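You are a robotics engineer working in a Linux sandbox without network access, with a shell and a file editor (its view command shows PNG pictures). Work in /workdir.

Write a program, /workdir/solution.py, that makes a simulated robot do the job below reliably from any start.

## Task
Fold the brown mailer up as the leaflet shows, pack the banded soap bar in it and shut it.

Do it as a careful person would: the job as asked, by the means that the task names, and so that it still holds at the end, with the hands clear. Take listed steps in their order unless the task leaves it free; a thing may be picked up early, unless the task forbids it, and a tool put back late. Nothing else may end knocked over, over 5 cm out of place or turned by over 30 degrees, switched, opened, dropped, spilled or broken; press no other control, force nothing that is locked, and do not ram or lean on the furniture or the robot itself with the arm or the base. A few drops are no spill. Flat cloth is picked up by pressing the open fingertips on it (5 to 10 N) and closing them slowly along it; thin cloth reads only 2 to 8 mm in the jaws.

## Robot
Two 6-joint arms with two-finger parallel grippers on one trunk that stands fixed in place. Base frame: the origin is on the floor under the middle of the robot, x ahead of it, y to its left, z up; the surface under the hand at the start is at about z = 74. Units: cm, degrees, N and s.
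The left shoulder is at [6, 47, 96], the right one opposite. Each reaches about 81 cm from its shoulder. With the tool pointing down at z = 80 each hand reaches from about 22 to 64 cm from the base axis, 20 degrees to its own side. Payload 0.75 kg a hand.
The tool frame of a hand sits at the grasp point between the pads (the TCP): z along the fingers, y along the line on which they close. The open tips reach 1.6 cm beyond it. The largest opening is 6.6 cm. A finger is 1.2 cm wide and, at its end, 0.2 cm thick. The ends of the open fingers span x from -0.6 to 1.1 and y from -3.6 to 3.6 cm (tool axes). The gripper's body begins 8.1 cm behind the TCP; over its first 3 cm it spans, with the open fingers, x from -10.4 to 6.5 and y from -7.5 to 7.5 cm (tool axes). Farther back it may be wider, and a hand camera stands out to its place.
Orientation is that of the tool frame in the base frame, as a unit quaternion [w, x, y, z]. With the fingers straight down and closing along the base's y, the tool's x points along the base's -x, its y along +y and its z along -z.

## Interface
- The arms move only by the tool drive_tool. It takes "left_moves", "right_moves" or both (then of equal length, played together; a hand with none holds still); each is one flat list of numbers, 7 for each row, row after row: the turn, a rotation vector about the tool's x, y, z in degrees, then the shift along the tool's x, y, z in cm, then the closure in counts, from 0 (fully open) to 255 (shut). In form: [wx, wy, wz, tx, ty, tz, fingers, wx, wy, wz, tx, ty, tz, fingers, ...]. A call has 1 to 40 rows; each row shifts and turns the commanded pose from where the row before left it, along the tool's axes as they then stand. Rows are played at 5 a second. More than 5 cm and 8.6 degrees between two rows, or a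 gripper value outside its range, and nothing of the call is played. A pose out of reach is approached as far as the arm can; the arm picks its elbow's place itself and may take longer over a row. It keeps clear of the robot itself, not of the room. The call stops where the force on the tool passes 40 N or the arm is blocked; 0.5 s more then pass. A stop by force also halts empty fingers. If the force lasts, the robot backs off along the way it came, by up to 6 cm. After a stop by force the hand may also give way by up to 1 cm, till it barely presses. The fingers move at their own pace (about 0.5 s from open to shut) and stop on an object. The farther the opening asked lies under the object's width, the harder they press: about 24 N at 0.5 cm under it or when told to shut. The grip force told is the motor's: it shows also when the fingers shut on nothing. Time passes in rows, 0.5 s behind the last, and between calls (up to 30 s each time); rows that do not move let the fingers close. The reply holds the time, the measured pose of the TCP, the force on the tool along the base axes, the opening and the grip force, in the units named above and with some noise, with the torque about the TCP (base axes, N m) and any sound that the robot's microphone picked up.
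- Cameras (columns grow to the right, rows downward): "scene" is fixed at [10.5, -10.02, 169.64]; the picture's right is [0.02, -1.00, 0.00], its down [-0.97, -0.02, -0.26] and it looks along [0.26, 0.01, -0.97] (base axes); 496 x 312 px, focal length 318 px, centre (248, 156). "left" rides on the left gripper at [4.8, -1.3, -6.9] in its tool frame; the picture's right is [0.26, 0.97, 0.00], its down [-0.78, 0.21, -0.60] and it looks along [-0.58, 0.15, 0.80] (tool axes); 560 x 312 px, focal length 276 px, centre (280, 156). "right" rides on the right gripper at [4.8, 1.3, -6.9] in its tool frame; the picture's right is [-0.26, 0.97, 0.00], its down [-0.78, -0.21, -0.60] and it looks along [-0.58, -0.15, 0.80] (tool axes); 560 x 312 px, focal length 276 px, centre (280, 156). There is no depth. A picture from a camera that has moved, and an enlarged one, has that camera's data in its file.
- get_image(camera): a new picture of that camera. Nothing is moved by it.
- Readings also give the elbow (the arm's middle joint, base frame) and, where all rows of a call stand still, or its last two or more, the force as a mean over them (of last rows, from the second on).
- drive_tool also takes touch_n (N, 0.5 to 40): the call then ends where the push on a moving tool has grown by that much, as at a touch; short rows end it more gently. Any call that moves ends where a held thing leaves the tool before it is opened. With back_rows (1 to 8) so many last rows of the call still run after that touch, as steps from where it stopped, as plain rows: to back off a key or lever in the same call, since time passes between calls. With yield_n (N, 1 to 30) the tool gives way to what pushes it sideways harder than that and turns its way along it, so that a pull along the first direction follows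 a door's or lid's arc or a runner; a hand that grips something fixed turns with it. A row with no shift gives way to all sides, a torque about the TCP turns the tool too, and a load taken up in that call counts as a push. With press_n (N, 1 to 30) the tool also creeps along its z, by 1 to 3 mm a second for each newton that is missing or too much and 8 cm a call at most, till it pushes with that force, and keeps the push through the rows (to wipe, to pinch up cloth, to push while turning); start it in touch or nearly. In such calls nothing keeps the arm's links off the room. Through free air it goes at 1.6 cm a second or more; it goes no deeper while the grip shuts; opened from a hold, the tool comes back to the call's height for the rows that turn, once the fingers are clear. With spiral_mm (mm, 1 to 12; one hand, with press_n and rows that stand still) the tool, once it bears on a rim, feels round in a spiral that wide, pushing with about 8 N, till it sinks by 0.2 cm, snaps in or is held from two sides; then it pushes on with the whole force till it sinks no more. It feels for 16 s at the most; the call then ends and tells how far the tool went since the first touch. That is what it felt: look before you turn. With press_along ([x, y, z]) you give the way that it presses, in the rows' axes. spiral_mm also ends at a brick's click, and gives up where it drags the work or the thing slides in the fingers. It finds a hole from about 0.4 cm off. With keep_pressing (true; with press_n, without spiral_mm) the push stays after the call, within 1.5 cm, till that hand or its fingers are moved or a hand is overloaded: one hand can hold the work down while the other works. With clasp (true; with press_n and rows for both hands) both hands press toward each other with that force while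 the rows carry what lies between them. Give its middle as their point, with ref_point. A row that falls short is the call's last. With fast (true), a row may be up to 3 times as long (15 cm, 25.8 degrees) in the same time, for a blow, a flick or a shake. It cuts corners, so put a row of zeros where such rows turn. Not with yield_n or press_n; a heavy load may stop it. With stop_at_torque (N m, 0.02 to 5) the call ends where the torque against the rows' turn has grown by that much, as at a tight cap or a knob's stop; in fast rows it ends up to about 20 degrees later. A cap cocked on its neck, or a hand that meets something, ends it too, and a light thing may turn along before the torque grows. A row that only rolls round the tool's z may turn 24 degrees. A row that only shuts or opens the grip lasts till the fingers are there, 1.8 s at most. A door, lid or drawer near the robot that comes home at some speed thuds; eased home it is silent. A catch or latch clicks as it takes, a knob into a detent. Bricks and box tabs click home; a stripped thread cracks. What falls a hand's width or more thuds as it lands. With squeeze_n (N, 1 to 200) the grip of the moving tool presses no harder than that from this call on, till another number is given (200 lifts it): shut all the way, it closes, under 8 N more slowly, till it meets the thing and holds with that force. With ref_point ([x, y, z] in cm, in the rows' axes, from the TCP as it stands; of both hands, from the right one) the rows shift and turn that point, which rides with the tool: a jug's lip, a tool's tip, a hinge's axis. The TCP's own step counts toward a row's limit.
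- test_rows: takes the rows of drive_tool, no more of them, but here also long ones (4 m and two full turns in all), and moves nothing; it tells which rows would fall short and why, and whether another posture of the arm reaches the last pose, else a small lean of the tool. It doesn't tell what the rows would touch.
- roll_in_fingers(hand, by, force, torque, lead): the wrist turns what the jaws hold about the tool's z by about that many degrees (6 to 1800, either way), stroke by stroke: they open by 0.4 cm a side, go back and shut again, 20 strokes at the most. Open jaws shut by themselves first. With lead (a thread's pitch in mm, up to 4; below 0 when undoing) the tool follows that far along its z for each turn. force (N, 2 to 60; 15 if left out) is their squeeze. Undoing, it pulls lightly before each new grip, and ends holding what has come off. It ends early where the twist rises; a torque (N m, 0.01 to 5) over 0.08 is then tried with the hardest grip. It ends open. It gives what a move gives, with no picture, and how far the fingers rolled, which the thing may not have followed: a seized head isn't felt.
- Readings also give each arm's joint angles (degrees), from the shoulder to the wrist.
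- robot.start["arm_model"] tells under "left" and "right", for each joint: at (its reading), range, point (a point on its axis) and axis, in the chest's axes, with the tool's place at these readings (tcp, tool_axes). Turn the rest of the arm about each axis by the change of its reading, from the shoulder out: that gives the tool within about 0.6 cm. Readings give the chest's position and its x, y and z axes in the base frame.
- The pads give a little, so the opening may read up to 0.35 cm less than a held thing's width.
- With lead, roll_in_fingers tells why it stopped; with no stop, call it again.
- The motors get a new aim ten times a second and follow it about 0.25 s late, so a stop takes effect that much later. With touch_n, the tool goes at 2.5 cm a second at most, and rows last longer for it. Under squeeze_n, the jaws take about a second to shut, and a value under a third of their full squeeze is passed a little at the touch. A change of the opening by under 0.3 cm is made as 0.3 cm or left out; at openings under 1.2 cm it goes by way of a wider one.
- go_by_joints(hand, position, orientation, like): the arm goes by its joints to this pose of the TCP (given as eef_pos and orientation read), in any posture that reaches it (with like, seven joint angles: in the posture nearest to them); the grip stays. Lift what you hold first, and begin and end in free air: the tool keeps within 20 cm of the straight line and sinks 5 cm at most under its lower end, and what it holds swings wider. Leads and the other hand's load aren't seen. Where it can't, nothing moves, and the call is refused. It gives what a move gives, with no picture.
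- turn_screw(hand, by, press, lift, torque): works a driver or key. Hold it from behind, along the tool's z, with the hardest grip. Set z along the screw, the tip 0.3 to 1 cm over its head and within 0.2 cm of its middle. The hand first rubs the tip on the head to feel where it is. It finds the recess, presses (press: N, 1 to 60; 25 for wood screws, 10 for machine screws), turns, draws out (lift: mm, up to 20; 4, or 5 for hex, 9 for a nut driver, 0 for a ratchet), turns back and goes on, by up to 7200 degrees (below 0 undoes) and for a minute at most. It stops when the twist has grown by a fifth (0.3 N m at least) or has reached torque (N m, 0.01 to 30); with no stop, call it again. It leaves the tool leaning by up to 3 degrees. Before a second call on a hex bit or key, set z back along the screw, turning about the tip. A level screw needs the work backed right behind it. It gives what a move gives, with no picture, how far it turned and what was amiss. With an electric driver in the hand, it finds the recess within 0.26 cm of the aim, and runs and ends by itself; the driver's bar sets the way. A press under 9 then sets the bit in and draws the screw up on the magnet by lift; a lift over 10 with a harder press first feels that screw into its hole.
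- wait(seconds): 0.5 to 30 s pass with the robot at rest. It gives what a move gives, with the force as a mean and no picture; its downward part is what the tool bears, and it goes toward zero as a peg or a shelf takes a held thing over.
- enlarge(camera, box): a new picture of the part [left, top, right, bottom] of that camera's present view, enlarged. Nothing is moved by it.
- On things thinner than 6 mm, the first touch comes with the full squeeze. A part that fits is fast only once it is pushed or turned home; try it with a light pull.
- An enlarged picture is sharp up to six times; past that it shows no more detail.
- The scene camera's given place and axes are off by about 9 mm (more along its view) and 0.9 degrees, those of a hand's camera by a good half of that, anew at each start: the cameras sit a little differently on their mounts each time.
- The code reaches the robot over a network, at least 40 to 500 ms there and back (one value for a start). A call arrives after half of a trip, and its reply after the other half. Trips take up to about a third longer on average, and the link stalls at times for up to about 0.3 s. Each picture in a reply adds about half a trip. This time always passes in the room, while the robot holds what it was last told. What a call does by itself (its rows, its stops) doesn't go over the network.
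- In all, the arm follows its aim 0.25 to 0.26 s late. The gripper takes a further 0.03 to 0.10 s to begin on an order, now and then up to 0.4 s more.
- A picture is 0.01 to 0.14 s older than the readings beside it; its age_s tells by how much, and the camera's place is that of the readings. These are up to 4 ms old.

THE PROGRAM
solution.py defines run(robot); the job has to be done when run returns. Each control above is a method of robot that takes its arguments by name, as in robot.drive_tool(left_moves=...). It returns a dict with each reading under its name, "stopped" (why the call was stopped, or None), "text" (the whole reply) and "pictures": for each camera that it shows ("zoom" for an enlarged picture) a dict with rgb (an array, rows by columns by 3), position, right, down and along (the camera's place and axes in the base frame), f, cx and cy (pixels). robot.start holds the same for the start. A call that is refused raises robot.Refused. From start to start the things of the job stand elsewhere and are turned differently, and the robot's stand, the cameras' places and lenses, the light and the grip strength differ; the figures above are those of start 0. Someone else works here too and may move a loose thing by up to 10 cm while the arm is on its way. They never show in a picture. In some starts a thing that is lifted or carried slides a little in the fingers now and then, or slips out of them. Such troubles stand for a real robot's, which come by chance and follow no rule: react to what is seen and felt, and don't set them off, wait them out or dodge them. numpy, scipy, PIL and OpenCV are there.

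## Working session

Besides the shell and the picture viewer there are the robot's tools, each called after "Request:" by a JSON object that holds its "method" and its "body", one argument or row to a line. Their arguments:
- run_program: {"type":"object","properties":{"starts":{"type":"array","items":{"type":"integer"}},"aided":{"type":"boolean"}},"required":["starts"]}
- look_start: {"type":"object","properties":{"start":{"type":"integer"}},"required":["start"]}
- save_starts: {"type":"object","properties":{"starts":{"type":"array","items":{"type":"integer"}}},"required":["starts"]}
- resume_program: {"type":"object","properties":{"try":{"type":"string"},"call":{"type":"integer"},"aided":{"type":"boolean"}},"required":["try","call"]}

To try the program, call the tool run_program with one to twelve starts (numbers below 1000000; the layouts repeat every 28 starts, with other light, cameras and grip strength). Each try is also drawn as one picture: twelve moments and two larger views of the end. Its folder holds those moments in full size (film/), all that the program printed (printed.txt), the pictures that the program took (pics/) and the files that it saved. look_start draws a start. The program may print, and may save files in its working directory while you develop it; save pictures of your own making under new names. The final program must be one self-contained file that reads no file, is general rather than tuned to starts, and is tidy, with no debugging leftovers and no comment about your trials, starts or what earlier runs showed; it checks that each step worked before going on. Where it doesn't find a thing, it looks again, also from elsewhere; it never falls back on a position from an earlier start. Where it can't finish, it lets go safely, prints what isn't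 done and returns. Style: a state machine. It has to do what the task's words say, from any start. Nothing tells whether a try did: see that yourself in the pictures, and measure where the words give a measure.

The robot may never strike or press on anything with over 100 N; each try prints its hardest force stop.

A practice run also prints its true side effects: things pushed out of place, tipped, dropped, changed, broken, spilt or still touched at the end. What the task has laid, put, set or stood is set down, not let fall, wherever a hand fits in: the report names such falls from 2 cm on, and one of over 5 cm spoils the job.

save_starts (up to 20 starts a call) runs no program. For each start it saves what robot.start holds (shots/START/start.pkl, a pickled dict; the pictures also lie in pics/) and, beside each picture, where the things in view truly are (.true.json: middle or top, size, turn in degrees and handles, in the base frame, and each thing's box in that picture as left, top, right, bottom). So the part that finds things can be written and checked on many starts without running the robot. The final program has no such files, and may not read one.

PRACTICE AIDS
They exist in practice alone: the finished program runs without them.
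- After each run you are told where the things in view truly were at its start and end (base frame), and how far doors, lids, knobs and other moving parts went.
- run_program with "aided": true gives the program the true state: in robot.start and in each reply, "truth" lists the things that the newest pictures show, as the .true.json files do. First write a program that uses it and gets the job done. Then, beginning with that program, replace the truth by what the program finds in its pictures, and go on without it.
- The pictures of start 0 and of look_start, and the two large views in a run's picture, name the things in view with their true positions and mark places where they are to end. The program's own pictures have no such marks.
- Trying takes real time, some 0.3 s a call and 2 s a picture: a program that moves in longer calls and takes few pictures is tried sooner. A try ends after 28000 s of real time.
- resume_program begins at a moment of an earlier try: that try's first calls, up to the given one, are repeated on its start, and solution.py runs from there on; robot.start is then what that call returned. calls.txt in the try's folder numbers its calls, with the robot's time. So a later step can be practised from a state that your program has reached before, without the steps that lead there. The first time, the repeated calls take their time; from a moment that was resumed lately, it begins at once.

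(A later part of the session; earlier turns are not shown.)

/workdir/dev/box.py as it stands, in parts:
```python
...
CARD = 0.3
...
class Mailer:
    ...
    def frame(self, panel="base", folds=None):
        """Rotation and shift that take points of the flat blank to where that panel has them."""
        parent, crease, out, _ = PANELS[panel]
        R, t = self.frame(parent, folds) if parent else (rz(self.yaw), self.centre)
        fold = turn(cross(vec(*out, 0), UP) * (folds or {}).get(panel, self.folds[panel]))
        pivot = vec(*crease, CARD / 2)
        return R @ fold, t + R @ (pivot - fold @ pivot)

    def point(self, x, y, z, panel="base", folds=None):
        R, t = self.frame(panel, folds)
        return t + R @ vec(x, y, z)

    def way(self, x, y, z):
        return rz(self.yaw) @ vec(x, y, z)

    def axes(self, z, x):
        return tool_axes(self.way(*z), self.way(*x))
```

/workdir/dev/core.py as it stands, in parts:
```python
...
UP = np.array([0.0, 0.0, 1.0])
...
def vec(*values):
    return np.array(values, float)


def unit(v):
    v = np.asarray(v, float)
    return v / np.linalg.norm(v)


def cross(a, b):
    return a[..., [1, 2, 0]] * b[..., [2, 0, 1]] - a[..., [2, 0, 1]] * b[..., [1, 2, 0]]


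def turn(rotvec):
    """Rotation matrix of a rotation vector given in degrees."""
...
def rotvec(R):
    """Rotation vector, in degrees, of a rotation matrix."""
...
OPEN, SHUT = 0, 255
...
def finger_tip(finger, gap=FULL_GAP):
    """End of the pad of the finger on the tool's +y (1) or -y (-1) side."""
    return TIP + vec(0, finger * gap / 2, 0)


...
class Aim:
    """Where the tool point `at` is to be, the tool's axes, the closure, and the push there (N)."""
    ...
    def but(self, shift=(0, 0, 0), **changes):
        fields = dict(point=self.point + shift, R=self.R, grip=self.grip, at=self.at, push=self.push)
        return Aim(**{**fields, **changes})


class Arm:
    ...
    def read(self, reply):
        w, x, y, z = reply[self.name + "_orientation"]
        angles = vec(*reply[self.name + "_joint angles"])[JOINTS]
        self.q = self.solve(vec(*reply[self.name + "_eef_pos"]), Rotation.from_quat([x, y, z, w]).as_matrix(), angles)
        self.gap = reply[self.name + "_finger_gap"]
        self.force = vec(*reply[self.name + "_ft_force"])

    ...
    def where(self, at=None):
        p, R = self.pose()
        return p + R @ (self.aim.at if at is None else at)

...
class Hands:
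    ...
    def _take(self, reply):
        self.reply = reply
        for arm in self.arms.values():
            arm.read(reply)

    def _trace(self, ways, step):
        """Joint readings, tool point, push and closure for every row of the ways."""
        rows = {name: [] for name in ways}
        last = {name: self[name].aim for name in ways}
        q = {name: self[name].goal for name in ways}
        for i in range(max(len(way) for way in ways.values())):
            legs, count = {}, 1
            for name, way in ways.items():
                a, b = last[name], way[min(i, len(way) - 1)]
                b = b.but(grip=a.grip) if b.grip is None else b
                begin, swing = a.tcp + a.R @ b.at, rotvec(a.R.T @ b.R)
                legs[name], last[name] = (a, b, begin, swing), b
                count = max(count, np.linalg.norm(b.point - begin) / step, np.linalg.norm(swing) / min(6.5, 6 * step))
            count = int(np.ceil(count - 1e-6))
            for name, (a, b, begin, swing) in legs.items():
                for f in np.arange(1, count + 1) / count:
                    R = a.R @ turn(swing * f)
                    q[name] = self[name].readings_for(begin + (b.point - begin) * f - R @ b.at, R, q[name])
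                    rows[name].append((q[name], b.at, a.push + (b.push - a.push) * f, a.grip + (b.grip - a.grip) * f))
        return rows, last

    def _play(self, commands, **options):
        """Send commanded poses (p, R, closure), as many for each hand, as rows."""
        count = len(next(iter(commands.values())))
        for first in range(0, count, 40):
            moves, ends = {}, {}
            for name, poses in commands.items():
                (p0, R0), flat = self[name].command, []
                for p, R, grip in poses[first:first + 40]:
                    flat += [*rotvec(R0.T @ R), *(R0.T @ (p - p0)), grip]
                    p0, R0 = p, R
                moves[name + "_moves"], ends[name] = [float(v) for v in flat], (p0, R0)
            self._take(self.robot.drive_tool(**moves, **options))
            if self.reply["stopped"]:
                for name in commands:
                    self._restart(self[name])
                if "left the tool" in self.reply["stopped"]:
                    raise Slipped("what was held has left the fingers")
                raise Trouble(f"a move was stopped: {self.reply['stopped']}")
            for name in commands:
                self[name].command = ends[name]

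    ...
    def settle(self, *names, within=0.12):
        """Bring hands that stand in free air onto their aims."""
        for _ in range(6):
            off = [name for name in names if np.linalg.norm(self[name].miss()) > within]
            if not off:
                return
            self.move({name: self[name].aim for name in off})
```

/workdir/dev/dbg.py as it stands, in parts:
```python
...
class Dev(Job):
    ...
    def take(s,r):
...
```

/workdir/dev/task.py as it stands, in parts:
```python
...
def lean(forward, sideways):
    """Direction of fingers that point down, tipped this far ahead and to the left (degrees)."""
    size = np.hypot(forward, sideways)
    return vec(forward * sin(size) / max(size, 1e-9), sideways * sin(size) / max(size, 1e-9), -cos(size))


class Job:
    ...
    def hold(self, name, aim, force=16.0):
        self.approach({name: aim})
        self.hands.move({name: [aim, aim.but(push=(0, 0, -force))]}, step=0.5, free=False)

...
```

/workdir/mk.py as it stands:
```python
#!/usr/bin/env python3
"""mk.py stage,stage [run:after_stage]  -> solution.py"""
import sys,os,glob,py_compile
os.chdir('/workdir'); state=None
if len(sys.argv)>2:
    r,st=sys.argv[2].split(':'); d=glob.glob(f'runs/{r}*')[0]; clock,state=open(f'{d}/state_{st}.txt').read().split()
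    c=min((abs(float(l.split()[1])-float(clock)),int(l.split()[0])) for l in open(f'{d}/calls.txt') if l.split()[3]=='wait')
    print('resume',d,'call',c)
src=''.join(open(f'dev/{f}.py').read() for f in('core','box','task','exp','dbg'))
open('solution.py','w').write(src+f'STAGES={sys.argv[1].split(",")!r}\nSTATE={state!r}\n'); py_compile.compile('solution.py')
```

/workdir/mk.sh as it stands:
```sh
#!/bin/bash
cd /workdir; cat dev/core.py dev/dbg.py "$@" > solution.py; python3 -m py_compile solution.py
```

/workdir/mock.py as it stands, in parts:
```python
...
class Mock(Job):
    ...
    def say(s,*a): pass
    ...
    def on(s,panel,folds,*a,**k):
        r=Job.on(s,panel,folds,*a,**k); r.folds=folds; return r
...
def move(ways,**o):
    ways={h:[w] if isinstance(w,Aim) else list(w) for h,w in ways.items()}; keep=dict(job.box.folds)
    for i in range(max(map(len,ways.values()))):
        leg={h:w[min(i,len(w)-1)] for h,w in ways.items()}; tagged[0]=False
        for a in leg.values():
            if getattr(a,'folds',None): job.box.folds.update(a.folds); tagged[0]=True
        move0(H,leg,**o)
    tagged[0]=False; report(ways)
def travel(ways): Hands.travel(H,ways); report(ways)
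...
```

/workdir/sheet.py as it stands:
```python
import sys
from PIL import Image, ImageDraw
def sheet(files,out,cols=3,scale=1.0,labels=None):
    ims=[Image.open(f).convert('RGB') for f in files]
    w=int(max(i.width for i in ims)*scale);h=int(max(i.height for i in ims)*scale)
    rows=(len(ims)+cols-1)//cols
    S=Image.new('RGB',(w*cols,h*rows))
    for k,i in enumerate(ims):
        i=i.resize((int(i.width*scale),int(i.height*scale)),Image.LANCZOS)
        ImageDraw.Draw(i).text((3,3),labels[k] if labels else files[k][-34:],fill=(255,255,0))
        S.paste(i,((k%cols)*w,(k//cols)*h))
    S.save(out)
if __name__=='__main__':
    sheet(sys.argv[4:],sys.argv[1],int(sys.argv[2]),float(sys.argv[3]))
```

View /workdir/start0/pics/000_scene.png

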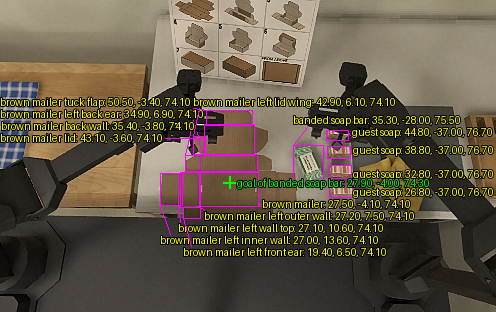

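```bash
cd /workdir; cat dev/coll.py dev/vis0.py dev/an3.py; ls runs/034_start5 runs/023_start5; cat runs/034_start5/out.txt; cat runs/023_start5/out.txt
```

```text
# ---- clearance checks (development)
from scipy.spatial import ConvexHull
import itertools
def _box(x,y,z): return np.array(list(itertools.product(x,y,z)),float)
def hand_parts(name,gap):
    g=gap/2; P={}
    for s in (1,-1):
        P[f'finger{s:+d}']=np.vstack([_box((-.15,1.05),(s*g,s*(g+.2)),(1.6,)),_box((-3.7,2.5),(s*(g+.4),s*(g+2.9)),(-5.3,)),_box((-3,1.5),(s*(g+.4),s*(g+2.6)),(-7.8,))])
    P['rail']=_box((-3,2.5),(-7.5,7.5),(-7.8,-10.6)); P['motor']=_box((-4.4,3.2),(-3.5,3.5),(-9,-21))
    P['dummy']=_box((-11,-4),(-2.4,2.4),(-8.3,-13.3)); c=-1.3*SIDE[name]; P['cam']=_box((2.5,6.5),(c-1.4,c+1.4),(-6.5,-9.7))
    return P
def hull_dist(A,B):
    """lower bound of the distance between two convex point sets (negative: depth), by support iteration"""
    d=A.mean(0)-B.mean(0); v=d
    for k in range(60):
        w=A[(A@v).argmin()]-B[(B@v).argmax()]; e=v-w; ee=e@e
        if v@e<1e-3*max(np.linalg.norm(v),1e-3) or ee<1e-12: break
        v=v-e*min(1,(v@e)/ee)
        if v@v<1e-3: return 0.0
    return float(np.linalg.norm(v))
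def arm_world(arm,q,gap):
    p,R=arm.pose(q); W={k:v@R.T+p for k,v in hand_parts(arm.name,gap).items()}
    _,_,ax,pt=arm.chain(q+arm.offsets); wr=p-20*R[:,2]; el=pt[2]+arm.shift
    u=unit(wr-el); a=ax[2]; b=cross(u,a); W['forearm']=np.array([c+i*2.8*a+j*2.8*b for c in (el,wr+2*u) for i in(1,-1) for j in (1,-1)])
    return W
ROOM={'beam':_box((-10,17),(-70,70),(76,83.3)),'table':_box((19,80),(-80,23),(70,74)),'leaflet':np.array([(x,y,z) for y in(-20,18) for x,z in((62,74),(72,99),(82,74))],float),
      'wood':_box((18,62),(24,80),(70,75.1)),'guests':_box((25.5,46),(-40,-34.3),(74,79.4))}
def box_world(m):
    return {k:np.array([m.point(x,y,z,k) for x,y in PANELS[k][3] for z in (0,CARD)]) for k in PANELS}
def clearances(H,m,qs,gaps,moving,extra={}):
    W={h:arm_world(H[h],qs[h],gaps[h]) for h in HANDS}; B=box_world(m) if m else {}; out={}
    def test(key,A,C):
        if (A.min(0)-C.max(0)).max()>2.5 or (C.min(0)-A.max(0)).max()>2.5: return
        out[key]=min(out.get(key,9),hull_dist(A,C))
    for h in moving:
        for k,A in W[h].items():
            for n,C in {**ROOM,**extra}.items():
                if n=='table':
                    if not k.startswith('finger'): out[f'{h[0]}.{k}/table']=A[:,2].min()-TABLE
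                else: test(f'{h[0]}.{k}/{n}',A,C)
            for n,C in B.items():
                if C[:,2].max()>TABLE+0.5: test(f'{h[0]}.{k}/{n}',A,C)
    for k,A in W['left'].items():
        for n,C in W['right'].items(): test(f'l.{k}/r.{n}',A,C)
    return out
def draw_state(H,m,qs,gaps,extra={},size=420):
    objs=[(v,(150,150,150)) for k,v in ROOM.items() if k!='table']+[(v,(60,200,60)) for v in extra.values()]+[(v,(60,120,190)) for v in box_world(m).values()]
    for h,c in (('left',(200,60,40)),('right',(40,40,200))): objs+=[(v,c) for v in arm_world(H[h],qs[h],gaps[h]).values()]
    ims=[]; c0=m.centre+[3,0,10]; sc=size/64
    for u,v in (((0,-1,0),(-1,0,0)),((0,-1,0),(0,0,-1)),((1,0,0),(0,0,-1))):
        im=np.full((size,size,3),255,np.uint8); Mx=np.array([u,v],float).T
        if v[2]: cv2.line(im,(0,int(size/2+10*sc)),(size,int(size/2+10*sc)),(0,0,0),1)
        for A,c in objs: cv2.polylines(im,[cv2.convexHull(((A-c0)@Mx*sc+size/2).astype(np.int32))],True,c,1,cv2.LINE_AA)
        ims.append(im if not v[2] else im[int(size*.2):int(size*.7)])
    return np.hstack([ims[0],np.vstack(ims[1:])[:size]])
import numpy as np, cv2
from scipy import ndimage as ndi
from kin import rod, rlog
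TH=0.3
HALF=[(-10.6,1.0),(-10.6,8.55),(-10.45,8.6),(-10.3,10.7),(-8.85,13.3),(-5.85,13.3),(-5.5,12.95),(-5.25,12.95),(-5.25,14.4),(-4.92,14.45),(-4.6,20.38),(-0.95,20.38),(-0.9,20.68),(0.9,20.68),(0.95,20.38),(4.6,20.38),(4.92,14.45),(5.25,14.4),(5.25,12.95),(5.5,12.95),(5.85,13.3),(8.85,13.3),(10.3,10.7),(10.45,8.6),(10.9,8.2),(11.4,9.3),(12.3,10.35),(13.6,11.4),(15.25,12.38),(18.35,12.38),(20.0,7.85),(20.6,7.8),(20.65,7.3),(23.6,7.3),(24.5,7.05),(25.2,6.4),(25.45,5.5),(25.45,0)]
def outline_samples(half=HALF,ds=0.5):
    P=[];N=[];E=[]
    for i in range(len(half)-1):
        a,b=np.array(half[i]),np.array(half[i+1]); L=np.linalg.norm(b-a)
        if L<1.0: continue
        d=(b-a)/L; n=np.array([-d[1],d[0]])
        for t in np.linspace(0.3,L-0.3,max(2,int(L/ds))):
            for sg in(1,-1):
                P.append([*((a+d*t)*[1,sg]),TH]); N.append([*(n*[1,sg]),0]); E.append(i)
    for sg in (1,-1):
        for x in (-0.7,-0.25,0.25,0.7):
            P.append([x,sg*7.98,TH]); N.append([0,sg,0]); E.append(100)
            P.append([x,sg*8.42,TH]); N.append([0,-sg,0]); E.append(101)
        P.append([1.08,sg*8.2,TH]); N.append([-1,0,0]); E.append(102)
        P.append([-1.08,sg*8.2,TH]); N.append([1,0,0]); E.append(102)
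    return np.array(P),np.array(N,float),np.array(E)
def camR(c): return np.column_stack([c['right'],c['down'],c['along']])
def project(Rc,pc,c,P):
    q=(P-pc)@Rc; z=np.maximum(q[:,2],1e-3)
    return np.stack([c['cx']+c['f']*q[:,0]/z,c['cy']+c['f']*q[:,1]/z],1),q[:,2]
def brown(rgb):
    im=rgb.astype(np.float32); s=im.sum(2)
    r=(im[...,0]+1)/(im[...,2]+1); ok=s>0.6*np.percentile(s,90)
    k=np.percentile(r[ok],15); k=min(k,1.3)
    return im[...,0]-k*im[...,2],s/3
def sample(im,uv): return cv2.remap(im,(uv[...,0]-0.5).astype(np.float32),(uv[...,1]-0.5).astype(np.float32),cv2.INTER_LINEAR,borderMode=cv2.BORDER_REPLICATE)
def find_edges(F,L,uv,n,rng,dark):
    t=np.arange(-rng-3,rng+3.01,0.5); pts=uv[:,None]+n[:,None]*t[None,:,None]
    f=sample(F,pts); l=sample(L,pts); gr=f[:,:-4]-f[:,4:]; tt=t[2:-2]
    gr=gr[:,4:-4]; tt=tt[4:-4]; out=l[:,12:]
    sc=np.where(out>dark,gr,0)*(1-0.3*np.abs(tt)/rng)
    k=sc.argmax(1); i=np.arange(len(k)); k=np.clip(k,2,len(tt)-3)
    w=np.stack([np.maximum(gr[i,k+j]-0.5*gr[i,k],0) for j in range(-2,3)],1)+1e-6
    off=tt[k]+0.5*(w@np.arange(-2,3))/w.sum(1)
    return off,sc[i,k]
def fit_cam(c,P,N,Rc,pc,coarse=True):
    F,L=brown(c['rgb']); F=cv2.GaussianBlur(F,(0,0),0.8); H,W=F.shape; dark=0.35*np.percentile(L,90)
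    lvl=np.percentile(F,90)
    if coarse:
        G=cv2.GaussianBlur(np.clip(F/lvl,0,1),(0,0),2); Lb=(L>dark).astype(np.float32); best=(-1e9,None)
        for a in np.radians(np.arange(-6,6.1,1.5)):
            R1=Rc@rod(np.array([0,0,a])); uv,z=project(R1,pc,c,P); u2,_=project(R1,pc,c,P+0.1*N); n=u2-uv; n/=np.linalg.norm(n,axis=1)[:,None]+1e-9
            ok=(z>3)&(uv[:,0]>-30)&(uv[:,0]<W+30)&(uv[:,1]>-30)&(uv[:,1]<H+30); uv=uv[ok]; n=n[ok]
            if len(uv)<10: return None
            S=np.array([(x,y) for x in range(-39,40,3) for y in range(-39,40,3)],float)
            pi=uv[None]+S[:,None]-4*n; po=pi+8*n
            ins=(po[...,0]>0)&(po[...,0]<W)&(po[...,1]>0)&(po[...,1]<H)
            sc=((sample(G,pi)-sample(G,po))*sample(Lb,po)*sample(Lb,pi)*ins).sum(1)
            k=sc.argmax()
            if sc[k]>best[0]: best=(sc[k],R1@rod(np.array([S[k,1],-S[k,0],0])/c['f']/1.2))
        Rc=best[1]
    for rng in (14,12,9,7,5,3,3,2,2):
        uv,z=project(Rc,pc,c,P); u2,_=project(Rc,pc,c,P+0.02*N); u3,_=project(Rc,pc,c,P+0.02*np.cross(N,[0,0,1]))
        d=u3-uv; d/=np.linalg.norm(d,axis=1)[:,None]+1e-12; n=np.stack([-d[:,1],d[:,0]],1); gain=((u2-uv)*n).sum(1)/0.02; n*=np.sign(gain)[:,None]
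        ok=(z>3)&(uv[:,0]>4)&(uv[:,0]<W-4)&(uv[:,1]>4)&(uv[:,1]<H-4); idx=np.where(ok)[0]
        if len(idx)<15: return None
        off,sc=find_edges(F,L,uv[idx],n[idx],rng,dark); g=sc>0.2*lvl; idx=idx[g]; off=off[g]
        if len(idx)<15: return None
        tgt=uv[idx]+n[idx]*off[:,None]; nn=n[idx]
        for it in range(4):
            q=(P[idx]-pc)@Rc; u,_=project(Rc,pc,c,P[idx]); r=((u-tgt)*nn).sum(1)
            a=c['f']/q[:,2:]*np.column_stack([nn,-(nn*q[:,:2]).sum(1)/q[:,2]])
            J=np.hstack([np.cross(a,q),-a]); w=1/(1+(r/(0.25*rng))**2)
            A=J.T@(J*w[:,None]); dx=-np.linalg.solve(A+np.diag([200,200,200,1,1,1.])*0.3,J.T@(w*r))
            pc=pc+Rc@dx[3:]; Rc=Rc@rod(dx[:3])
    return dict(R=Rc,p=pc,idx=idx,res=r,w=w,gain=np.abs(gain[idx]),tgt=tgt,n=nn,A=A,nvis=ok.sum())
import pickle,sys; sys.path.insert(0,'/workdir/dev')
from kin import *; from vis0 import *
from scipy.optimize import least_squares
np.set_printoptions(precision=2,suppress=True,linewidth=200)
def grav(K,q):
    p,R,ax,pt=K.chain(q)
    ms=[(0.8,pt[1]+0.7*(pt[2]-pt[1])),(0.32,pt[2]+0.45*(pt[4]-pt[2])),(0.41,pt[2]+0.85*(pt[4]-pt[2])),(0.115,p-R[:,2]*15),(0.6,p+R@[-1.5,0,-10])]
    own=[1,2,3,4,5]; tau=np.zeros(6)
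    for j in range(6):
        for o,(m,c) in zip(own,ms):
            if o>=j: tau[j]+=ax[j]@np.cross((c-pt[j])/100,[0,0,-9.81*m])
    return tau
def load(s,h):
    D=pickle.load(open(f'/tmp/fits{s}.pkl','rb')); K=Kin(D['start'],h); S=[]
    for o in D['fits']:
        f=o['fit']
        if o['h']!=h or f['good']<80 or f['good']<0.9*len(f['res']): continue
        r=o['r']; q=np.array(r[h+'_joint angles'])[USED]; p=np.array(r[h+'_eef_pos']); R=quatR(r[h+'_orientation'])
        c=o['cam']; Rc=Rot.from_matrix(camR(c)).as_matrix()
        S.append(dict(q=K.ik(p,R,q),p=p,R=R,Rc=Rc,pc=c['position'],Rt=f['R'],pt=f['p'],kind=o['kind'],A=f['A'],F=r[h+'_ft_force'],Tq=r[h+'_torque']))
    Rm=Rot.from_matrix([x['R'].T@x['Rc'] for x in S]).mean().as_matrix(); tm=np.mean([x['R'].T@(x['pc']-x['p']) for x in S],0)
    for x in S: x['R']=x['Rc']@Rm.T; x['q']=K.ik(x['p'],x['R'],x['q']); x['g']=grav(K,x['q'])
    return K,S,Rm,tm
if __name__=='__main__':
  for s in(5,6,8):
    for h in('left','right'):
        K,S,Rm,tm=load(s,h)
        def res(x,mode,raw=False):
            out=[]
            for d in S:
                dq=x[:6].copy()
                if mode>=1: dq+=x[12:18]*d['g']
                if mode>=2: dq+=x[18:24]*np.tanh(d['g']/np.array([1,.5,.3,.05,.05,.03]))
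                p,R=K.fk(d['q']+dq); p=p+x[24:27]
                Rt=d['Rt']@(Rm@rod(np.radians(x[6:9]))).T; pt=d['pt']-Rt@(tm+x[9:12])
                out.append(np.r_[pt-p,np.degrees(rlog(Rt@R.T))*(1 if raw else 0.25)])
            if raw: return np.array(out)
            return np.r_[np.ravel(out),x*0.01,x[24:27]*0.1]
        print(s,h,len(S),'mount',tm,'raw',np.sqrt((res(np.zeros(27),0,True)**2).mean(0)))
        for mode in(0,1,2):
            r=least_squares(res,np.zeros(27),args=(mode,),loss='soft_l1',f_scale=0.1); x=r.x
            print('  ',mode,np.sqrt((res(x,mode,True)**2).mean(0)),'off',x[:6],'mnt',x[6:12],'c',x[12:18] if mode else '','b',x[18:24] if mode>1 else '',x[24:])
runs/023_start5:
calls.txt
film
film.png
out.txt
pics
printed.txt
solution.py
state_linner.txt
state_sets.txt
v_003_pinched.png
v_004_tipped.png
v_005_up.png
v_006_at40.png
v_007_off40.png
v_008_at70.png
v_009_off70.png
v_010_at95.png
v_011_off95.png
v_012_at125.png
v_013_off125.png
v_014_later.png

runs/034_start5:
calls.txt
film
film.png
out.txt
printed.txt
solution.py
   pinched l miss [0.03 0.25 0.01] F [-0.  1.  5.] gap 5.24
[3] pinched M [34.1 -0.3] 3.0 (0, 74.2) 
   tipped l miss [ 0.07  0.16 -0.02] F [ 3. -3. 14.] gap 4.98
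[4] tipped M [34.1 -0.4] 3.0 (0, 74.2) Li=47
[5] up M [34.2 -0.5] 3.0 (0, 74.2) Li=20
[6] at40 M [34.3 -0.6] 3.0 (0, 74.1) Li=45 Lo=19 Lt=12
[7] off40 M [34.3 -0.6] 3.0 (0, 74.1) Li=23 Lo=6
[8] at70 M [34.3 -0.6] 3.0 (0, 74.1) Li=23 Lo=71
[9] off70 M [34.3 -0.6] 3.0 (0, 74.1) Li=23 Lo=35
[10] at95 M [34.3 -0.6] 3.0 (0, 74.1) Li=23 Lo=91
[11] off95 M [34.3 -0.6] 3.0 (0, 74.1) Li=23 Lo=46
[12] at125 M [34.3 -0.6] 3.0 (0, 74.1) Li=23 Lo=121
[13] off125 M [34.3 -0.6] 3.0 (0, 74.1) Li=23 Lo=66
[14] later M [34.3 -0.6] 3.0 (0, 74.1) Li=23 Lo=66
```

```bash
cd /workdir; ls runs/004_start0/pics runs/005_start0/pics runs/002_start1/pics pics | head -80; cat shots/5/pics/*scene*.true.json | head -150
```

```text
pics:

runs/002_start1/pics:
000_left.json
000_left.png
000_right.json
000_right.png
000_scene.json
000_scene.png

runs/004_start0/pics:
000_left.json
000_left.png
000_right.json
000_right.png
000_scene.json
000_scene.png
006_scene.json
006_scene.png
026_zoom.json
026_zoom.png
027_zoom.json
027_zoom.png
028_zoom.json
028_zoom.png
029_zoom.json
029_zoom.png
030_zoom.json
030_zoom.png
031_zoom.json
031_zoom.png

runs/005_start0/pics:
000_left.json
000_left.png
000_right.json
000_right.png
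000_scene.json
000_scene.png
004_zoom.json
004_zoom.png
005_zoom.json
005_zoom.png
006_left.json
006_left.png
008_zoom.json
008_zoom.png
009_zoom.json
009_zoom.png
010_left.json
010_left.png
013_zoom.json
013_zoom.png
014_zoom.json
014_zoom.png
015_left.json
015_left.png
017_zoom.json
017_zoom.png
018_zoom.json
018_zoom.png
019_left.json
019_left.png
022_zoom.json
022_zoom.png
023_zoom.json
023_zoom.png
024_left.json
024_left.png
026_left.json
026_left.png
029_left.json
029_left.png
031_left.json
031_left.png
{"time_s": 0.0, "things": [{"name": "brown mailer", "centre": [32.4, -4.2, 74.1], "size": [17.6, 10.3, 0.3], "yaw": -85.0, "tilt": 0, "foot_top_z": [74.0, 74.3], "box": [200, 153, 262, 194]}, {"name": "banded soap bar", "centre": [46.8, -27.5, 75.5], "size": [10.5, 5.1, 3.0], "yaw": 14.0, "tilt": 0, "foot_top_z": [74.0, 77.0], "box": [292, 105, 318, 142]}, {"name": "brown mailer inside", "top": [32.8, -4.1, 74.3], "size": [13.2, 7.6], "yaw": -85.0}, {"name": "brown mailer left outer wall", "centre": [31.4, 7.4, 74.1], "moves": "turns", "axis": [1.0, 0.09, 0.0], "pivot": [31.6, 4.6, 74.1], "now": -0.0, "shut_open": [90.0, 0.0], "box": [182, 160, 203, 196]}, {"name": "brown mailer left wall top", "centre": [31.1, 10.5, 74.1], "moves": "turns", "axis": [1.0, 0.09, 0.0], "pivot": [31.1, 10.1, 74.1], "now": -0.0, "shut_open": [90.0, 0.0], "box": [180, 163, 185, 195]}, {"name": "brown mailer left back ear", "centre": [39.2, 7.2, 74.1], "handles": [[38.6, 8.9, 74.1]], "moves": "turns", "axis": [1.0, 0.09, 0.0], "pivot": [39.6, 5.0, 74.1], "now": 0.0, "shut_open": [90.0, 0.0], "box": [185, 150, 201, 160]}, {"name": "brown mailer left inner wall", "centre": [30.8, 13.5, 74.1], "handles": [[30.7, 15.4, 74.1]], "moves": "turns", "axis": [1.0, 0.09, 0.0], "pivot": [31.1, 10.8,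 74.1], "now": -0.0, "shut_open": [90.0, 0.0], "box": [163, 163, 183, 196]}, {"name": "brown mailer left front ear", "centre": [23.7, 5.9, 74.1], "handles": [[23.9, 7.6, 74.1]], "moves": "turns", "axis": [1.0, 0.09, 0.0], "pivot": [23.7, 3.6, 74.1], "now": -0.0, "shut_open": [90.0, 0.0], "box": [189, 194, 206, 211]}, {"name": "guest soap", "centre": [44.8, -37.0, 76.7], "size": [5.4, 2.4, 5.4], "yaw": -93.0, "tilt": 0, "foot_top_z": [74.0, 79.4], "box": [326, 121, 349, 134]}, {"name": "brown mailer back wall", "centre": [40.3, -3.5, 74.1], "moves": "turns", "axis": [0.09, -1.0, 0.0], "pivot": [37.5, -3.7, 74.1], "now": -0.0, "shut_open": [90.0, 0.0], "box": [201, 136, 257, 160]}, {"name": "guest soap", "centre": [38.8, -37.0, 76.7], "size": [5.4, 2.4, 5.4], "yaw": -88.0, "tilt": 0, "foot_top_z": [74.0, 79.4], "box": [328, 141, 351, 153]}, {"name": "brown mailer left lid wing", "centre": [47.2, 6.8, 74.1], "handles": [[48.1, 8.7, 74.1]], "moves": "turns", "axis": [1.0, 0.09, 0.0], "pivot": [47.1, 4.8, 74.1], "now": 0.0, "shut_open": [90.0, 0.0], "box": [186, 114, 201, 134]}, {"name": "brown mailer front wall", "centre": [24.5, -4.8, 74.1], "moves": "turns", "axis": [-0.09, 1.0, 0.0], "pivot": [27.2, -4.6, 74.1], "now": 0.0, "shut_open": [90.0, 0.0], "box": [204, 186, 263, 211]}, {"name": "guest soap", "centre": [32.8, -37.0, 76.7], "size": [5.4, 2.4, 5.4], "yaw": -92.0, "tilt": 0, "foot_top_z": [74.0, 79.4], "box": [329, 161, 353, 172]}, {"name": "brown mailer lid", "centre": [48.0, -2.8, 74.1], "moves": "turns", "axis": [0.09, -1.0, 0.0], "pivot": [43.0, -3.2, 74.1], "now": -0.0, "shut_open": [90.0, 0.0], "box": [199, 106, 252, 142]}, {"name": "brown mailer right inner wall", "centre": [33.9, -21.8, 74.1], "handles": [[34.1, -23.7, 74.1]], "moves": "turns", "axis": [-1.0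, -0.09, 0.0], "pivot": [33.7, -19.1, 74.1], "now": -0.0, "shut_open": [90.0, 0.0], "box": [277, 150, 299, 183]}]}
```

```bash
cd /workdir; python3 sheet.py /tmp/leaf.png 2 1.0 runs/004_start0/pics/026_zoom.png runs/004_start0/pics/027_zoom.png runs/004_start0/pics/028_zoom.png runs/004_start0/pics/029_zoom.png; python3 -c "
from PIL import Image; print(Image.open('/tmp/leaf.png').size)"
```

```text
(992, 624)
```

View /tmp/leaf.png

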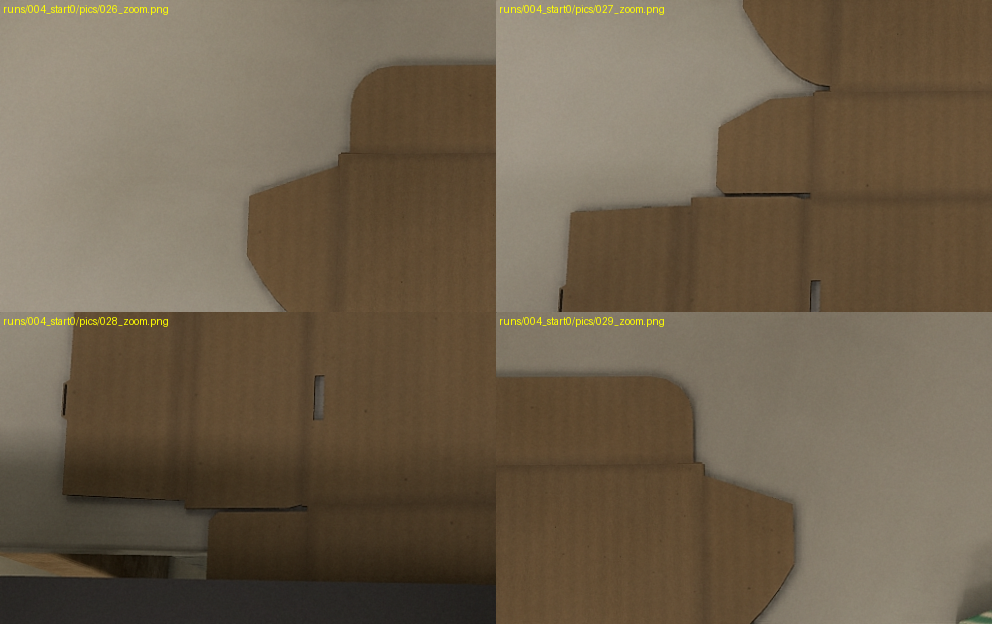

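```bash
cd /workdir; python3 sheet.py /tmp/leaf.png 3 0.75 runs/004_start0/pics/030_zoom.png runs/004_start0/pics/031_zoom.png runs/005_start0/pics/004_zoom.png runs/005_start0/pics/005_zoom.png runs/005_start0/pics/006_left.png runs/005_start0/pics/008_zoom.png
```

```text
(no output)
```

View /tmp/leaf.png

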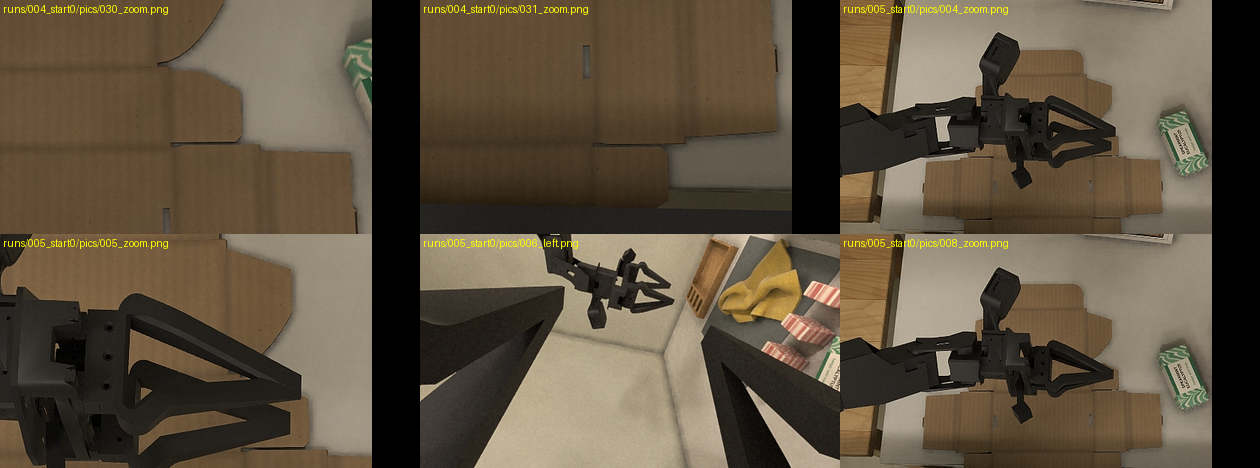

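```bash
cd /workdir; python3 - <<'E'
s=open('dev/core.py').read()
old=s[s.index('    def _play(self'):s.index('            self._take(self.robot.drive_tool')]
new='''    def _shorten(self, commands):
        """The same commands with rows put in wherever one would step too far."""
        short = {name: [] for name in commands}
        last = {name: self[name].command for name in commands}
        for row in zip(*commands.values()):
            steps = {name: (p - last[name][0], rotvec(last[name][1].T @ R), grip) for name, (p, R, grip) in zip(commands, row)}
            count = int(max(max(np.linalg.norm(shift) / 4.8, np.linalg.norm(swing) / 8.4) for shift, swing, _ in steps.values())) + 1
            for name, (shift, swing, grip) in steps.items():
                p, R = last[name]
                short[name] += [(p + shift * f, R @ turn(swing * f), grip) for f in np.arange(1, count + 1) / count]
                last[name] = short[name][-1][:2]
        return short

    def _play(self, commands, **options):
        """Send commanded poses (p, R, closure), as many for each hand, as rows."""
        commands = self._shorten(commands)
        count = len(next(iter(commands.values())))
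        for first in range(0, count, 40):
            moves, ends = {}, {}
            for name, poses in commands.items():
                (p0, R0), flat = self[name].command, []
                for p, R, grip in poses[first:first + 40]:
                    flat += [*rotvec(R0.T @ R), *(R0.T @ (p - p0)), grip]
                    p0, R0 = p, R
                moves[name + "_moves"], ends[name] = [float(v) for v in flat], (p0, R0)
'''
s=s.replace(old,new)
s=s.replace("count = max(count, np.linalg.norm(b.point - begin) / step, np.linalg.norm(swing) / min(6.5, 6 * step))",
"count = max(count, np.linalg.norm(b.point - begin) / step, np.linalg.norm(swing) / min(6.5, 6 * step),\n                            np.linalg.norm(b.push - a.push) / 8)")
open('dev/core.py','w').write(s)
E
./mock.py drag,four four; ./mk.py four 032:drag
```

```text
four
  pry:68<s_four:88 l  l.dummy/r.cam=1.1
  pry:69<s_four:88 l  l.finger-1/front=0.2 l.dummy/r.cam=1.1
  pry:69<s_four:89 l  l.finger+1/left wing=0.1
  pry:71<s_four:89 l  l.finger+1/left wing=0.2
  pry:69<s_four:90 l  l.finger+1/left inner=0.2
  pry:71<s_four:90 l  l.finger+1/left inner=0.2
  pry:69<s_four:93 r  r.finger-1/right inner=0.2
  pry:71<s_four:93 r  r.finger-1/right inner=0.2
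rows 270
resume runs/032_start5 call (0.0, 27)
```

Request:
{"method": "resume_program", "body": {
  "try": "runs/032_start5",
  "call": 27,
  "aided": true
}}

```text
start 5: the program ran to its end; ended at 168 s after 70 calls; force stops 0; side effects: order box is still touched; picture: runs/035_start5/film.png
truly, at the start (base frame, cm): brown mailer middle [32.4, -4.2, 74.1], turned -85.0 degrees; banded soap bar middle [46.8, -27.5, 75.5], turned 14.0 degrees; brown mailer inside top [32.8, -4.1, 74.3], turned -85.0 degrees; brown mailer left outer wall middle [31.4, 7.4, 74.1], turned to -0.0 degrees (shut 90.0, open 0.0); brown mailer left wall top middle [31.1, 10.5, 74.1], turned to -0.0 degrees (shut 90.0, open 0.0); brown mailer left back ear middle [39.2, 7.2, 74.1], turned to 0.0 degrees (shut 90.0, open 0.0); brown mailer left inner wall middle [30.8, 13.5, 74.1], turned to -0.0 degrees (shut 90.0, open 0.0); brown mailer left front ear middle [23.7, 5.9, 74.1], turned to -0.0 degrees (shut 90.0, open 0.0); guest soap middle [44.8, -37.0, 76.7], turned -93.0 degrees; brown mailer back wall middle [40.3, -3.5, 74.1], turned to -0.0 degrees (shut 90.0, open 0.0); guest soap middle [38.8, -37.0, 76.7], turned -88.0 degrees; brown mailer left lid wing middle [47.2, 6.8, 74.1], turned to 0.0 degrees (shut 90.0, open 0.0); brown mailer front wall middle [24.5, -4.8, 74.1], turned to 0.0 degrees (shut 90.0, open 0.0); guest soap middle [32.8, -37.0, 76.7], turned -92.0 degrees; brown mailer lid middle [48.0, -2.8, 74.1], turned to -0.0 degrees (shut 90.0, open 0.0); brown mailer right inner wall middle [33.9, -21.8, 74.1], turned to -0.0 degrees (shut 90.0, open 0.0)
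truly, at the end (base frame, cm): brown mailer middle [34.4, -0.7, 74.1], turned -78.0 degrees; banded soap bar middle [46.8, -27.5, 75.5], turned 14.0 degrees; brown mailer inside top [34.8, -0.6, 74.3], turned -78.0 degrees; brown mailer front wall middle [26.8, -2.4, 74.2], turned to 0.0 degrees (shut 90.0, open 0.0); brown mailer back wall middle [42.2, 1.0, 74.2], turned to 0.0 degrees (shut 90.0, open 0.0); brown mailer left outer wall middle [32.0, 10.7, 74.2], turned to 0.1 degrees (shut 90.0, open 0.0); brown mailer left front ear middle [24.6, 8.2, 74.2], turned to 0.0 degrees (shut 90.0, open 0.0); brown mailer right outer wall middle [36.9, -12.0, 74.2], turned to 0.0 degrees (shut 90.0, open 0.0); brown mailer left back ear middle [39.7, 11.5, 74.2], turned to 0.0 degrees (shut 90.0, open 0.0); brown mailer left wall top middle [31.3, 13.7, 74.2], turned to 0.0 degrees (shut 90.0, open 0.0); brown mailer right front ear middle [29.2, -12.8, 74.2], turned to 0.0 degrees (shut 90.0, open 0.0); brown mailer right back ear middle [44.3, -9.5, 74.2], turned to 0.0 degrees (shut 90.0, open 0.0); brown mailer right inner wall middle [38.2, -17.9, 74.5], turned to 2.2 degrees (shut 90.0, open 0.0); brown mailer right wall top middle [37.6, -15.0, 74.2], turned to 4.7 degrees (shut 90.0, open 0.0); brown mailer lid middle [49.7, 2.7, 74.2], turned to -0.0 degrees (shut 90.0, open 0.0); brown mailer left inner wall middle [30.6, 16.6, 74.2], turned to 0.0 degrees (shut 90.0, open 0.0)
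truly, parts that move: brown mailer left outer wall turns from 90 (shut) to 0 (open) degrees: -0 at the start, -0 to 0.1 on the way, 0.1 at the end; brown mailer left wall top turns from 90 (shut) to 0 (open) degrees: -0 at the start, -0 to -0 on the way, 0 at the end; brown mailer left back ear turns from 90 (shut) to 0 (open) degrees: 0 at the start, 0 to 0 on the way, 0 at the end; brown mailer left inner wall turns from 90 (shut) to 0 (open) degrees: -0 at the start, -0 to -0 on the way, 0 at the end; brown mailer left front ear turns from 90 (shut) to 0 (open) degrees: -0 at the start, -0 to -0 on the way, 0 at the end; brown mailer back wall turns from 90 (shut) to 0 (open) degrees: -0 at the start, -0 to -0 on the way, 0 at the end; brown mailer left lid wing turns from 90 (shut) to 0 (open) degrees: 0 at the start, 0 to 0 on the way, 0 at the end; brown mailer front wall turns from 90 (shut) to 0 (open) degrees: 0 at the start, 0 to 0 on the way, 0 at the end
```

```bash
cd /workdir; cat runs/035_start5/out.txt; python3 sheet.py /tmp/s.png 3 0.8 runs/035_start5/v_*.png
```

```text
   pried l miss [-0.58 -0.64  2.16] F [0. 1. 2.] gap 6.58
[4] pried M [34.3  0. ] 12.0 (0, 74.1) 
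[5] free M [34.3  0. ] 12.0 (0, 74.1) 
   pried l miss [-2.42 -1.16 -0.24] F [ 9. -8.  1.] gap 6.58
[6] pried M [34.2  0. ] 12.0 (0, 74.1) 
[7] free M [34.2  0. ] 12.0 (0, 74.1) 
   pried l miss [ 0.01 -0.72 -0.02] F [-1.  2. -0.] gap 6.58
[8] pried M [34.2  0. ] 12.0 (0, 74.1) 
[9] free M [34.2  0. ] 12.0 (0, 74.1) 
[10] look M [34.2 -0.2] 12.0 (0, 74.1) 
   pried r miss [-0.9   1.15 -0.1 ] F [-3. -3. -3.] gap 6.61
[11] pried M [34.5 -0.7] 12.0 (0, 74.1) Ri=2 Rt=5
[12] free M [34.4 -0.7] 12.0 (0, 74.1) Ri=2 Rt=5
```

View /tmp/s.png

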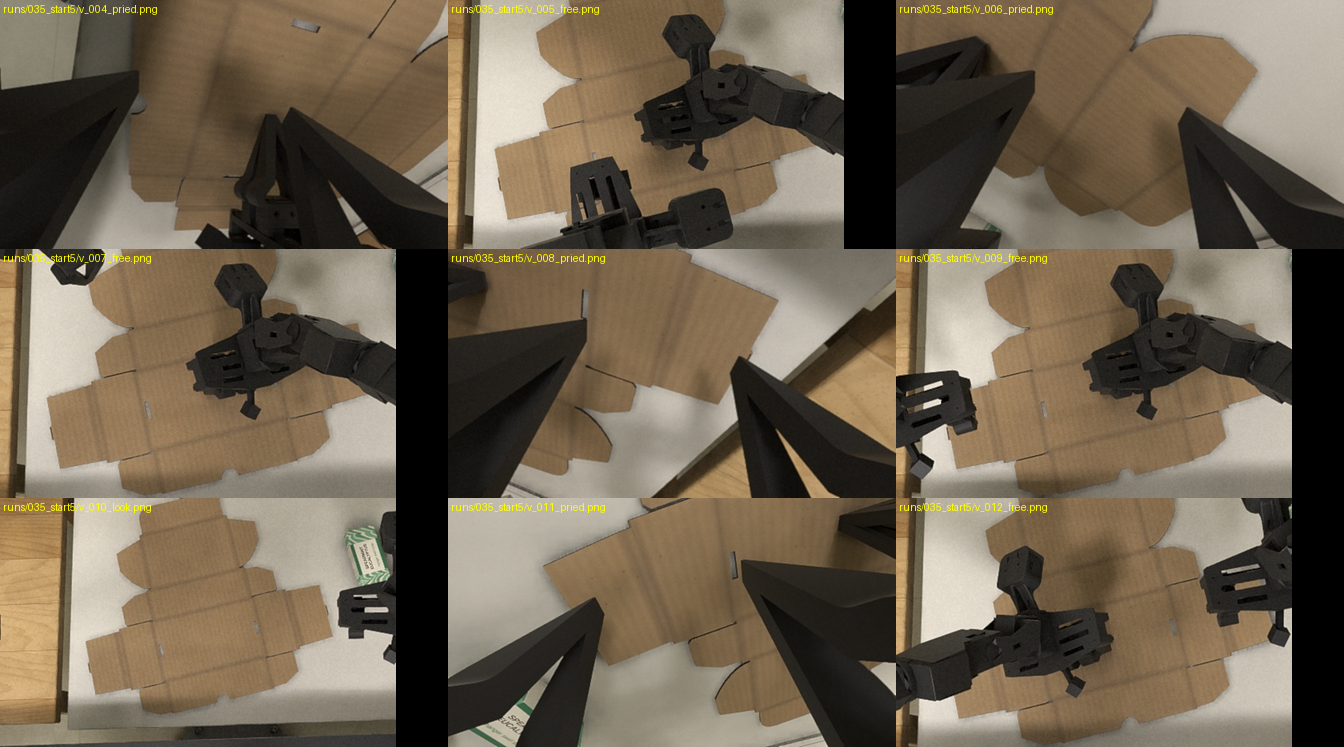

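```bash
cd /workdir; cat > dev/exp.py <<'E'
def trial(s,name,panel,spot,out,camera,crease,P,D,tilt,lift=7,D2=None):
    box,H=s.box,s.hands; out=unit(vec(*out,0)); upright=box.axes((0,0,-1),camera)
    at=finger_tip(np.sign(upright[:,1]@box.way(*out))); R=turn(tilt*cross(UP,box.way(*out)))@upright
    def aim(a,off=0.,force=0.,down=0.):
        fold={crease:a}; n=box.frame(panel,fold)[0]@out
        return s.on(panel,fold,vec(*spot,0)+off*out,R,OPEN,at=at,push=-force*n-down*UP)
    def rel():
        p=H[name].where(at)-box.point(*spot,0); return f"out {p@box.way(*out):.2f} z {p[2]:.2f} F {H[name].force@box.way(*out):.0f},{H[name].force[2]:.0f}"
    def ang():
        r=s.robot.get_image(camera=name); k=(box.centre.copy(),box.yaw,dict(box.folds)); f=s.take(r); c=box.centre[:2].copy(); box.centre,box.yaw=k[:2]; box.folds.update(k[2])
        return ' '.join(f'{short(k)}={v:.1f}' for k,v in f.items() if abs(v)>.3)+f' {c}'
    H.move({name:[aim(0,.6).but(1.5*UP),aim(0,.6).but(.5*UP)]},step=1); H.settle(name)
    H.move({name:[aim(0,.6),aim(0,.6,0,D)]},step=.4,free=False); a=rel()
    H.move({name:[aim(0,0,0,D),aim(0,0,P/2,D),aim(0,0,P,D)]+([aim(0,0,P,D2)] if D2 else [])},step=.4,free=False); b=rel()
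    H.move({name:[aim(0,0,P,0),aim(lift,0,P)]},step=1,free=False); c=rel(); d=ang(); s.robot.wait(seconds=1); e=ang()
    s.say(f'P{P} D{D}/{D2} t{tilt}:',a,'|',b,'|',c,'|',d,'|',e)
    H.move({name:[aim(lift),aim(lift,1.5)]},free=False)
def s_t1(s):
    b=s.box
    s.hold("right", Aim(b.point(1.5, 1, CARD), b.axes(lean(0, 42), (-1, 0, 0)), SHUT), 24)
    s.hands.travel({'left':Aim(b.point(-11.2,4,6),b.axes((0,0,-1),(0,1,0)),OPEN,at=finger_tip(-1))})
    for P,D,t,D2 in ((6,6,10,None),(10,6,10,None),(10,10,10,None),(10,6,0,None),(10,6,0,16),(14,8,0,None),(10,6,-8,None),(10,6,20,None)):
        trial(s,'left','front',(-10.6,4.0),(-1,0),(0,1,0),'front',P,D,t,D2=D2)
Job.s_t1=s_t1
E
./mock.py drag,t1 t1 2>&1 | tail -5; ./mk.py t1 032:drag
```

```text
         ~~~~~~~~~~~~~~~~~~~~~~^^
  File "<string>", line 520, in s_t1
  File "<string>", line 512, in trial
  File "<string>", line 507, in ang
AttributeError: 'Rob' object has no attribute 'get_image'
resume runs/032_start5 call (0.0, 27)
```

Request:
{"method": "resume_program", "body": {
  "try": "runs/032_start5",
  "call": 27,
  "aided": true
}}

```text
start 5: the program crashed; ended at 174 s after 95 calls; force stops 1, the hardest at 40 N; side effects: order box is still touched; order box front is still touched; picture: runs/036_start5/film.png
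truly, at the start (base frame, cm): brown mailer middle [32.4, -4.2, 74.1], turned -85.0 degrees; banded soap bar middle [46.8, -27.5, 75.5], turned 14.0 degrees; brown mailer inside top [32.8, -4.1, 74.3], turned -85.0 degrees; brown mailer left outer wall middle [31.4, 7.4, 74.1], turned to -0.0 degrees (shut 90.0, open 0.0); brown mailer left wall top middle [31.1, 10.5, 74.1], turned to -0.0 degrees (shut 90.0, open 0.0); brown mailer left back ear middle [39.2, 7.2, 74.1], turned to 0.0 degrees (shut 90.0, open 0.0); brown mailer left inner wall middle [30.8, 13.5, 74.1], turned to -0.0 degrees (shut 90.0, open 0.0); brown mailer left front ear middle [23.7, 5.9, 74.1], turned to -0.0 degrees (shut 90.0, open 0.0); guest soap middle [44.8, -37.0, 76.7], turned -93.0 degrees; brown mailer back wall middle [40.3, -3.5, 74.1], turned to -0.0 degrees (shut 90.0, open 0.0); guest soap middle [38.8, -37.0, 76.7], turned -88.0 degrees; brown mailer left lid wing middle [47.2, 6.8, 74.1], turned to 0.0 degrees (shut 90.0, open 0.0); brown mailer front wall middle [24.5, -4.8, 74.1], turned to 0.0 degrees (shut 90.0, open 0.0); guest soap middle [32.8, -37.0, 76.7], turned -92.0 degrees; brown mailer lid middle [48.0, -2.8, 74.1], turned to -0.0 degrees (shut 90.0, open 0.0); brown mailer right inner wall middle [33.9, -21.8, 74.1], turned to -0.0 degrees (shut 90.0, open 0.0)
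truly, at the end (base frame, cm): brown mailer middle [37.0, -0.6, 74.1], turned -92.0 degrees; banded soap bar middle [46.8, -27.5, 75.5], turned 14.0 degrees; brown mailer inside top [37.4, -0.6, 74.3], turned -92.0 degrees; brown mailer front wall middle [29.1, -0.4, 74.1], turned to -0.0 degrees (shut 90.0, open 0.0); brown mailer back wall middle [44.9, -0.8, 74.2], turned to 0.0 degrees (shut 90.0, open 0.0); brown mailer left front ear middle [29.5, 10.3, 74.2], turned to 0.1 degrees (shut 90.0, open 0.0); brown mailer right outer wall middle [36.6, -12.2, 74.2], turned to 0.3 degrees (shut 90.0, open 0.0); brown mailer left outer wall middle [37.3, 11.0, 74.2], turned to 0.1 degrees (shut 90.0, open 0.0); brown mailer left back ear middle [45.0, 9.9, 74.2], turned to 0.1 degrees (shut 90.0, open 0.0); brown mailer right front ear middle [28.9, -11.1, 74.2], turned to 0.1 degrees (shut 90.0, open 0.0); brown mailer right wall top middle [36.6, -15.3, 74.2], turned to 0.0 degrees (shut 90.0, open 0.0); brown mailer lid middle [52.6, -1.1, 74.2], turned to -0.0 degrees (shut 90.0, open 0.0); brown mailer left wall top middle [37.4, 14.1, 74.2], turned to -0.0 degrees (shut 90.0, open 0.0); brown mailer right inner wall middle [36.5, -18.3, 74.2], turned to -0.0 degrees (shut 90.0, open 0.0); brown mailer right lid wing middle [52.4, -10.7, 74.2], turned to 0.0 degrees (shut 90.0, open 0.0); brown mailer left lid wing middle [52.9, 8.6, 74.2], turned to 0.0 degrees (shut 90.0, open 0.0)
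truly, parts that move: brown mailer left outer wall turns from 90 (shut) to 0 (open) degrees: -0 at the start, -0 to 0.2 on the way, 0.1 at the end; brown mailer left wall top turns from 90 (shut) to 0 (open) degrees: -0 at the start, -0 to -0 on the way, -0 at the end; brown mailer left back ear turns from 90 (shut) to 0 (open) degrees: 0 at the start, 0 to 0.1 on the way, 0.1 at the end; brown mailer left inner wall turns from 90 (shut) to 0 (open) degrees: -0 at the start, -0 to -0 on the way, -0 at the end; brown mailer left front ear turns from 90 (shut) to 0 (open) degrees: -0 at the start, -0 to 0.1 on the way, 0.1 at the end; brown mailer back wall turns from 90 (shut) to 0 (open) degrees: -0 at the start, -0 to -0 on the way, 0 at the end; brown mailer left lid wing turns from 90 (shut) to 0 (open) degrees: 0 at the start, 0 to 0 on the way, 0 at the end; brown mailer front wall turns from 90 (shut) to 0 (open) degrees: 0 at the start, 0 to 4.4 on the way, -0 at the end
Traceback (most recent call last):
  File "solution.py", line 580, in run
    getattr(job,'s_'+name)(); job.save(name)
    ~~~~~~~~~~~~~~~~~~~~~~^^
  File "solution.py", line 520, in s_t1
    trial(s,'left','front',(-10.6,4.0),(-1,0),(0,1,0),'front',P,D,t,D2=D2)
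    ~~~~~^^^^^^^^^^^^^^^^^^^^^^^^^^^^^^^^^^^^^^^^^^^^^^^^^^^^^^^^^^^^^^^^^
  File "solution.py", line 509, in trial
    H.move({name:[aim(0,.6).but(1.5*UP),aim(0,.6).but(.5*UP)]},step=1); H.settle(name)
                                                                        ~~~~~~~~^^^^^^
  File "solution.py", line 350, in settle
    self.move({name: self[name].aim for name in off})
    ~~~~~~~~~^^^^^^^^^^^^^^^^^^^^^^^^^^^^^^^^^^^^^^^^
  File "solution.py", line 321, in move
    self._follow(*self._trace(ways, step), free, dwell, **options)
    ~~~~~~~~~~~~^^^^^^^^^^^^^^^^^^^^^^^^^^^^^^^^^^^^^^^^^^^^^^^^^^
  File "solution.py", line 309, in _follow
    self._play(commands, **options)
    ~~~~~~~~~~^^^^^^^^^^^^^^^^^^^^^
  File "solution.py", line 289, in _play
    raise Trouble(f"a move was stopped: {self.reply['stopped']}")
<run_path>.Trouble: a move was stopped: stopped in row 3 (left hand): the force on the tool passed its limit at 40 N (the readings are from after the stop); the commanded pose is now the measured one
```

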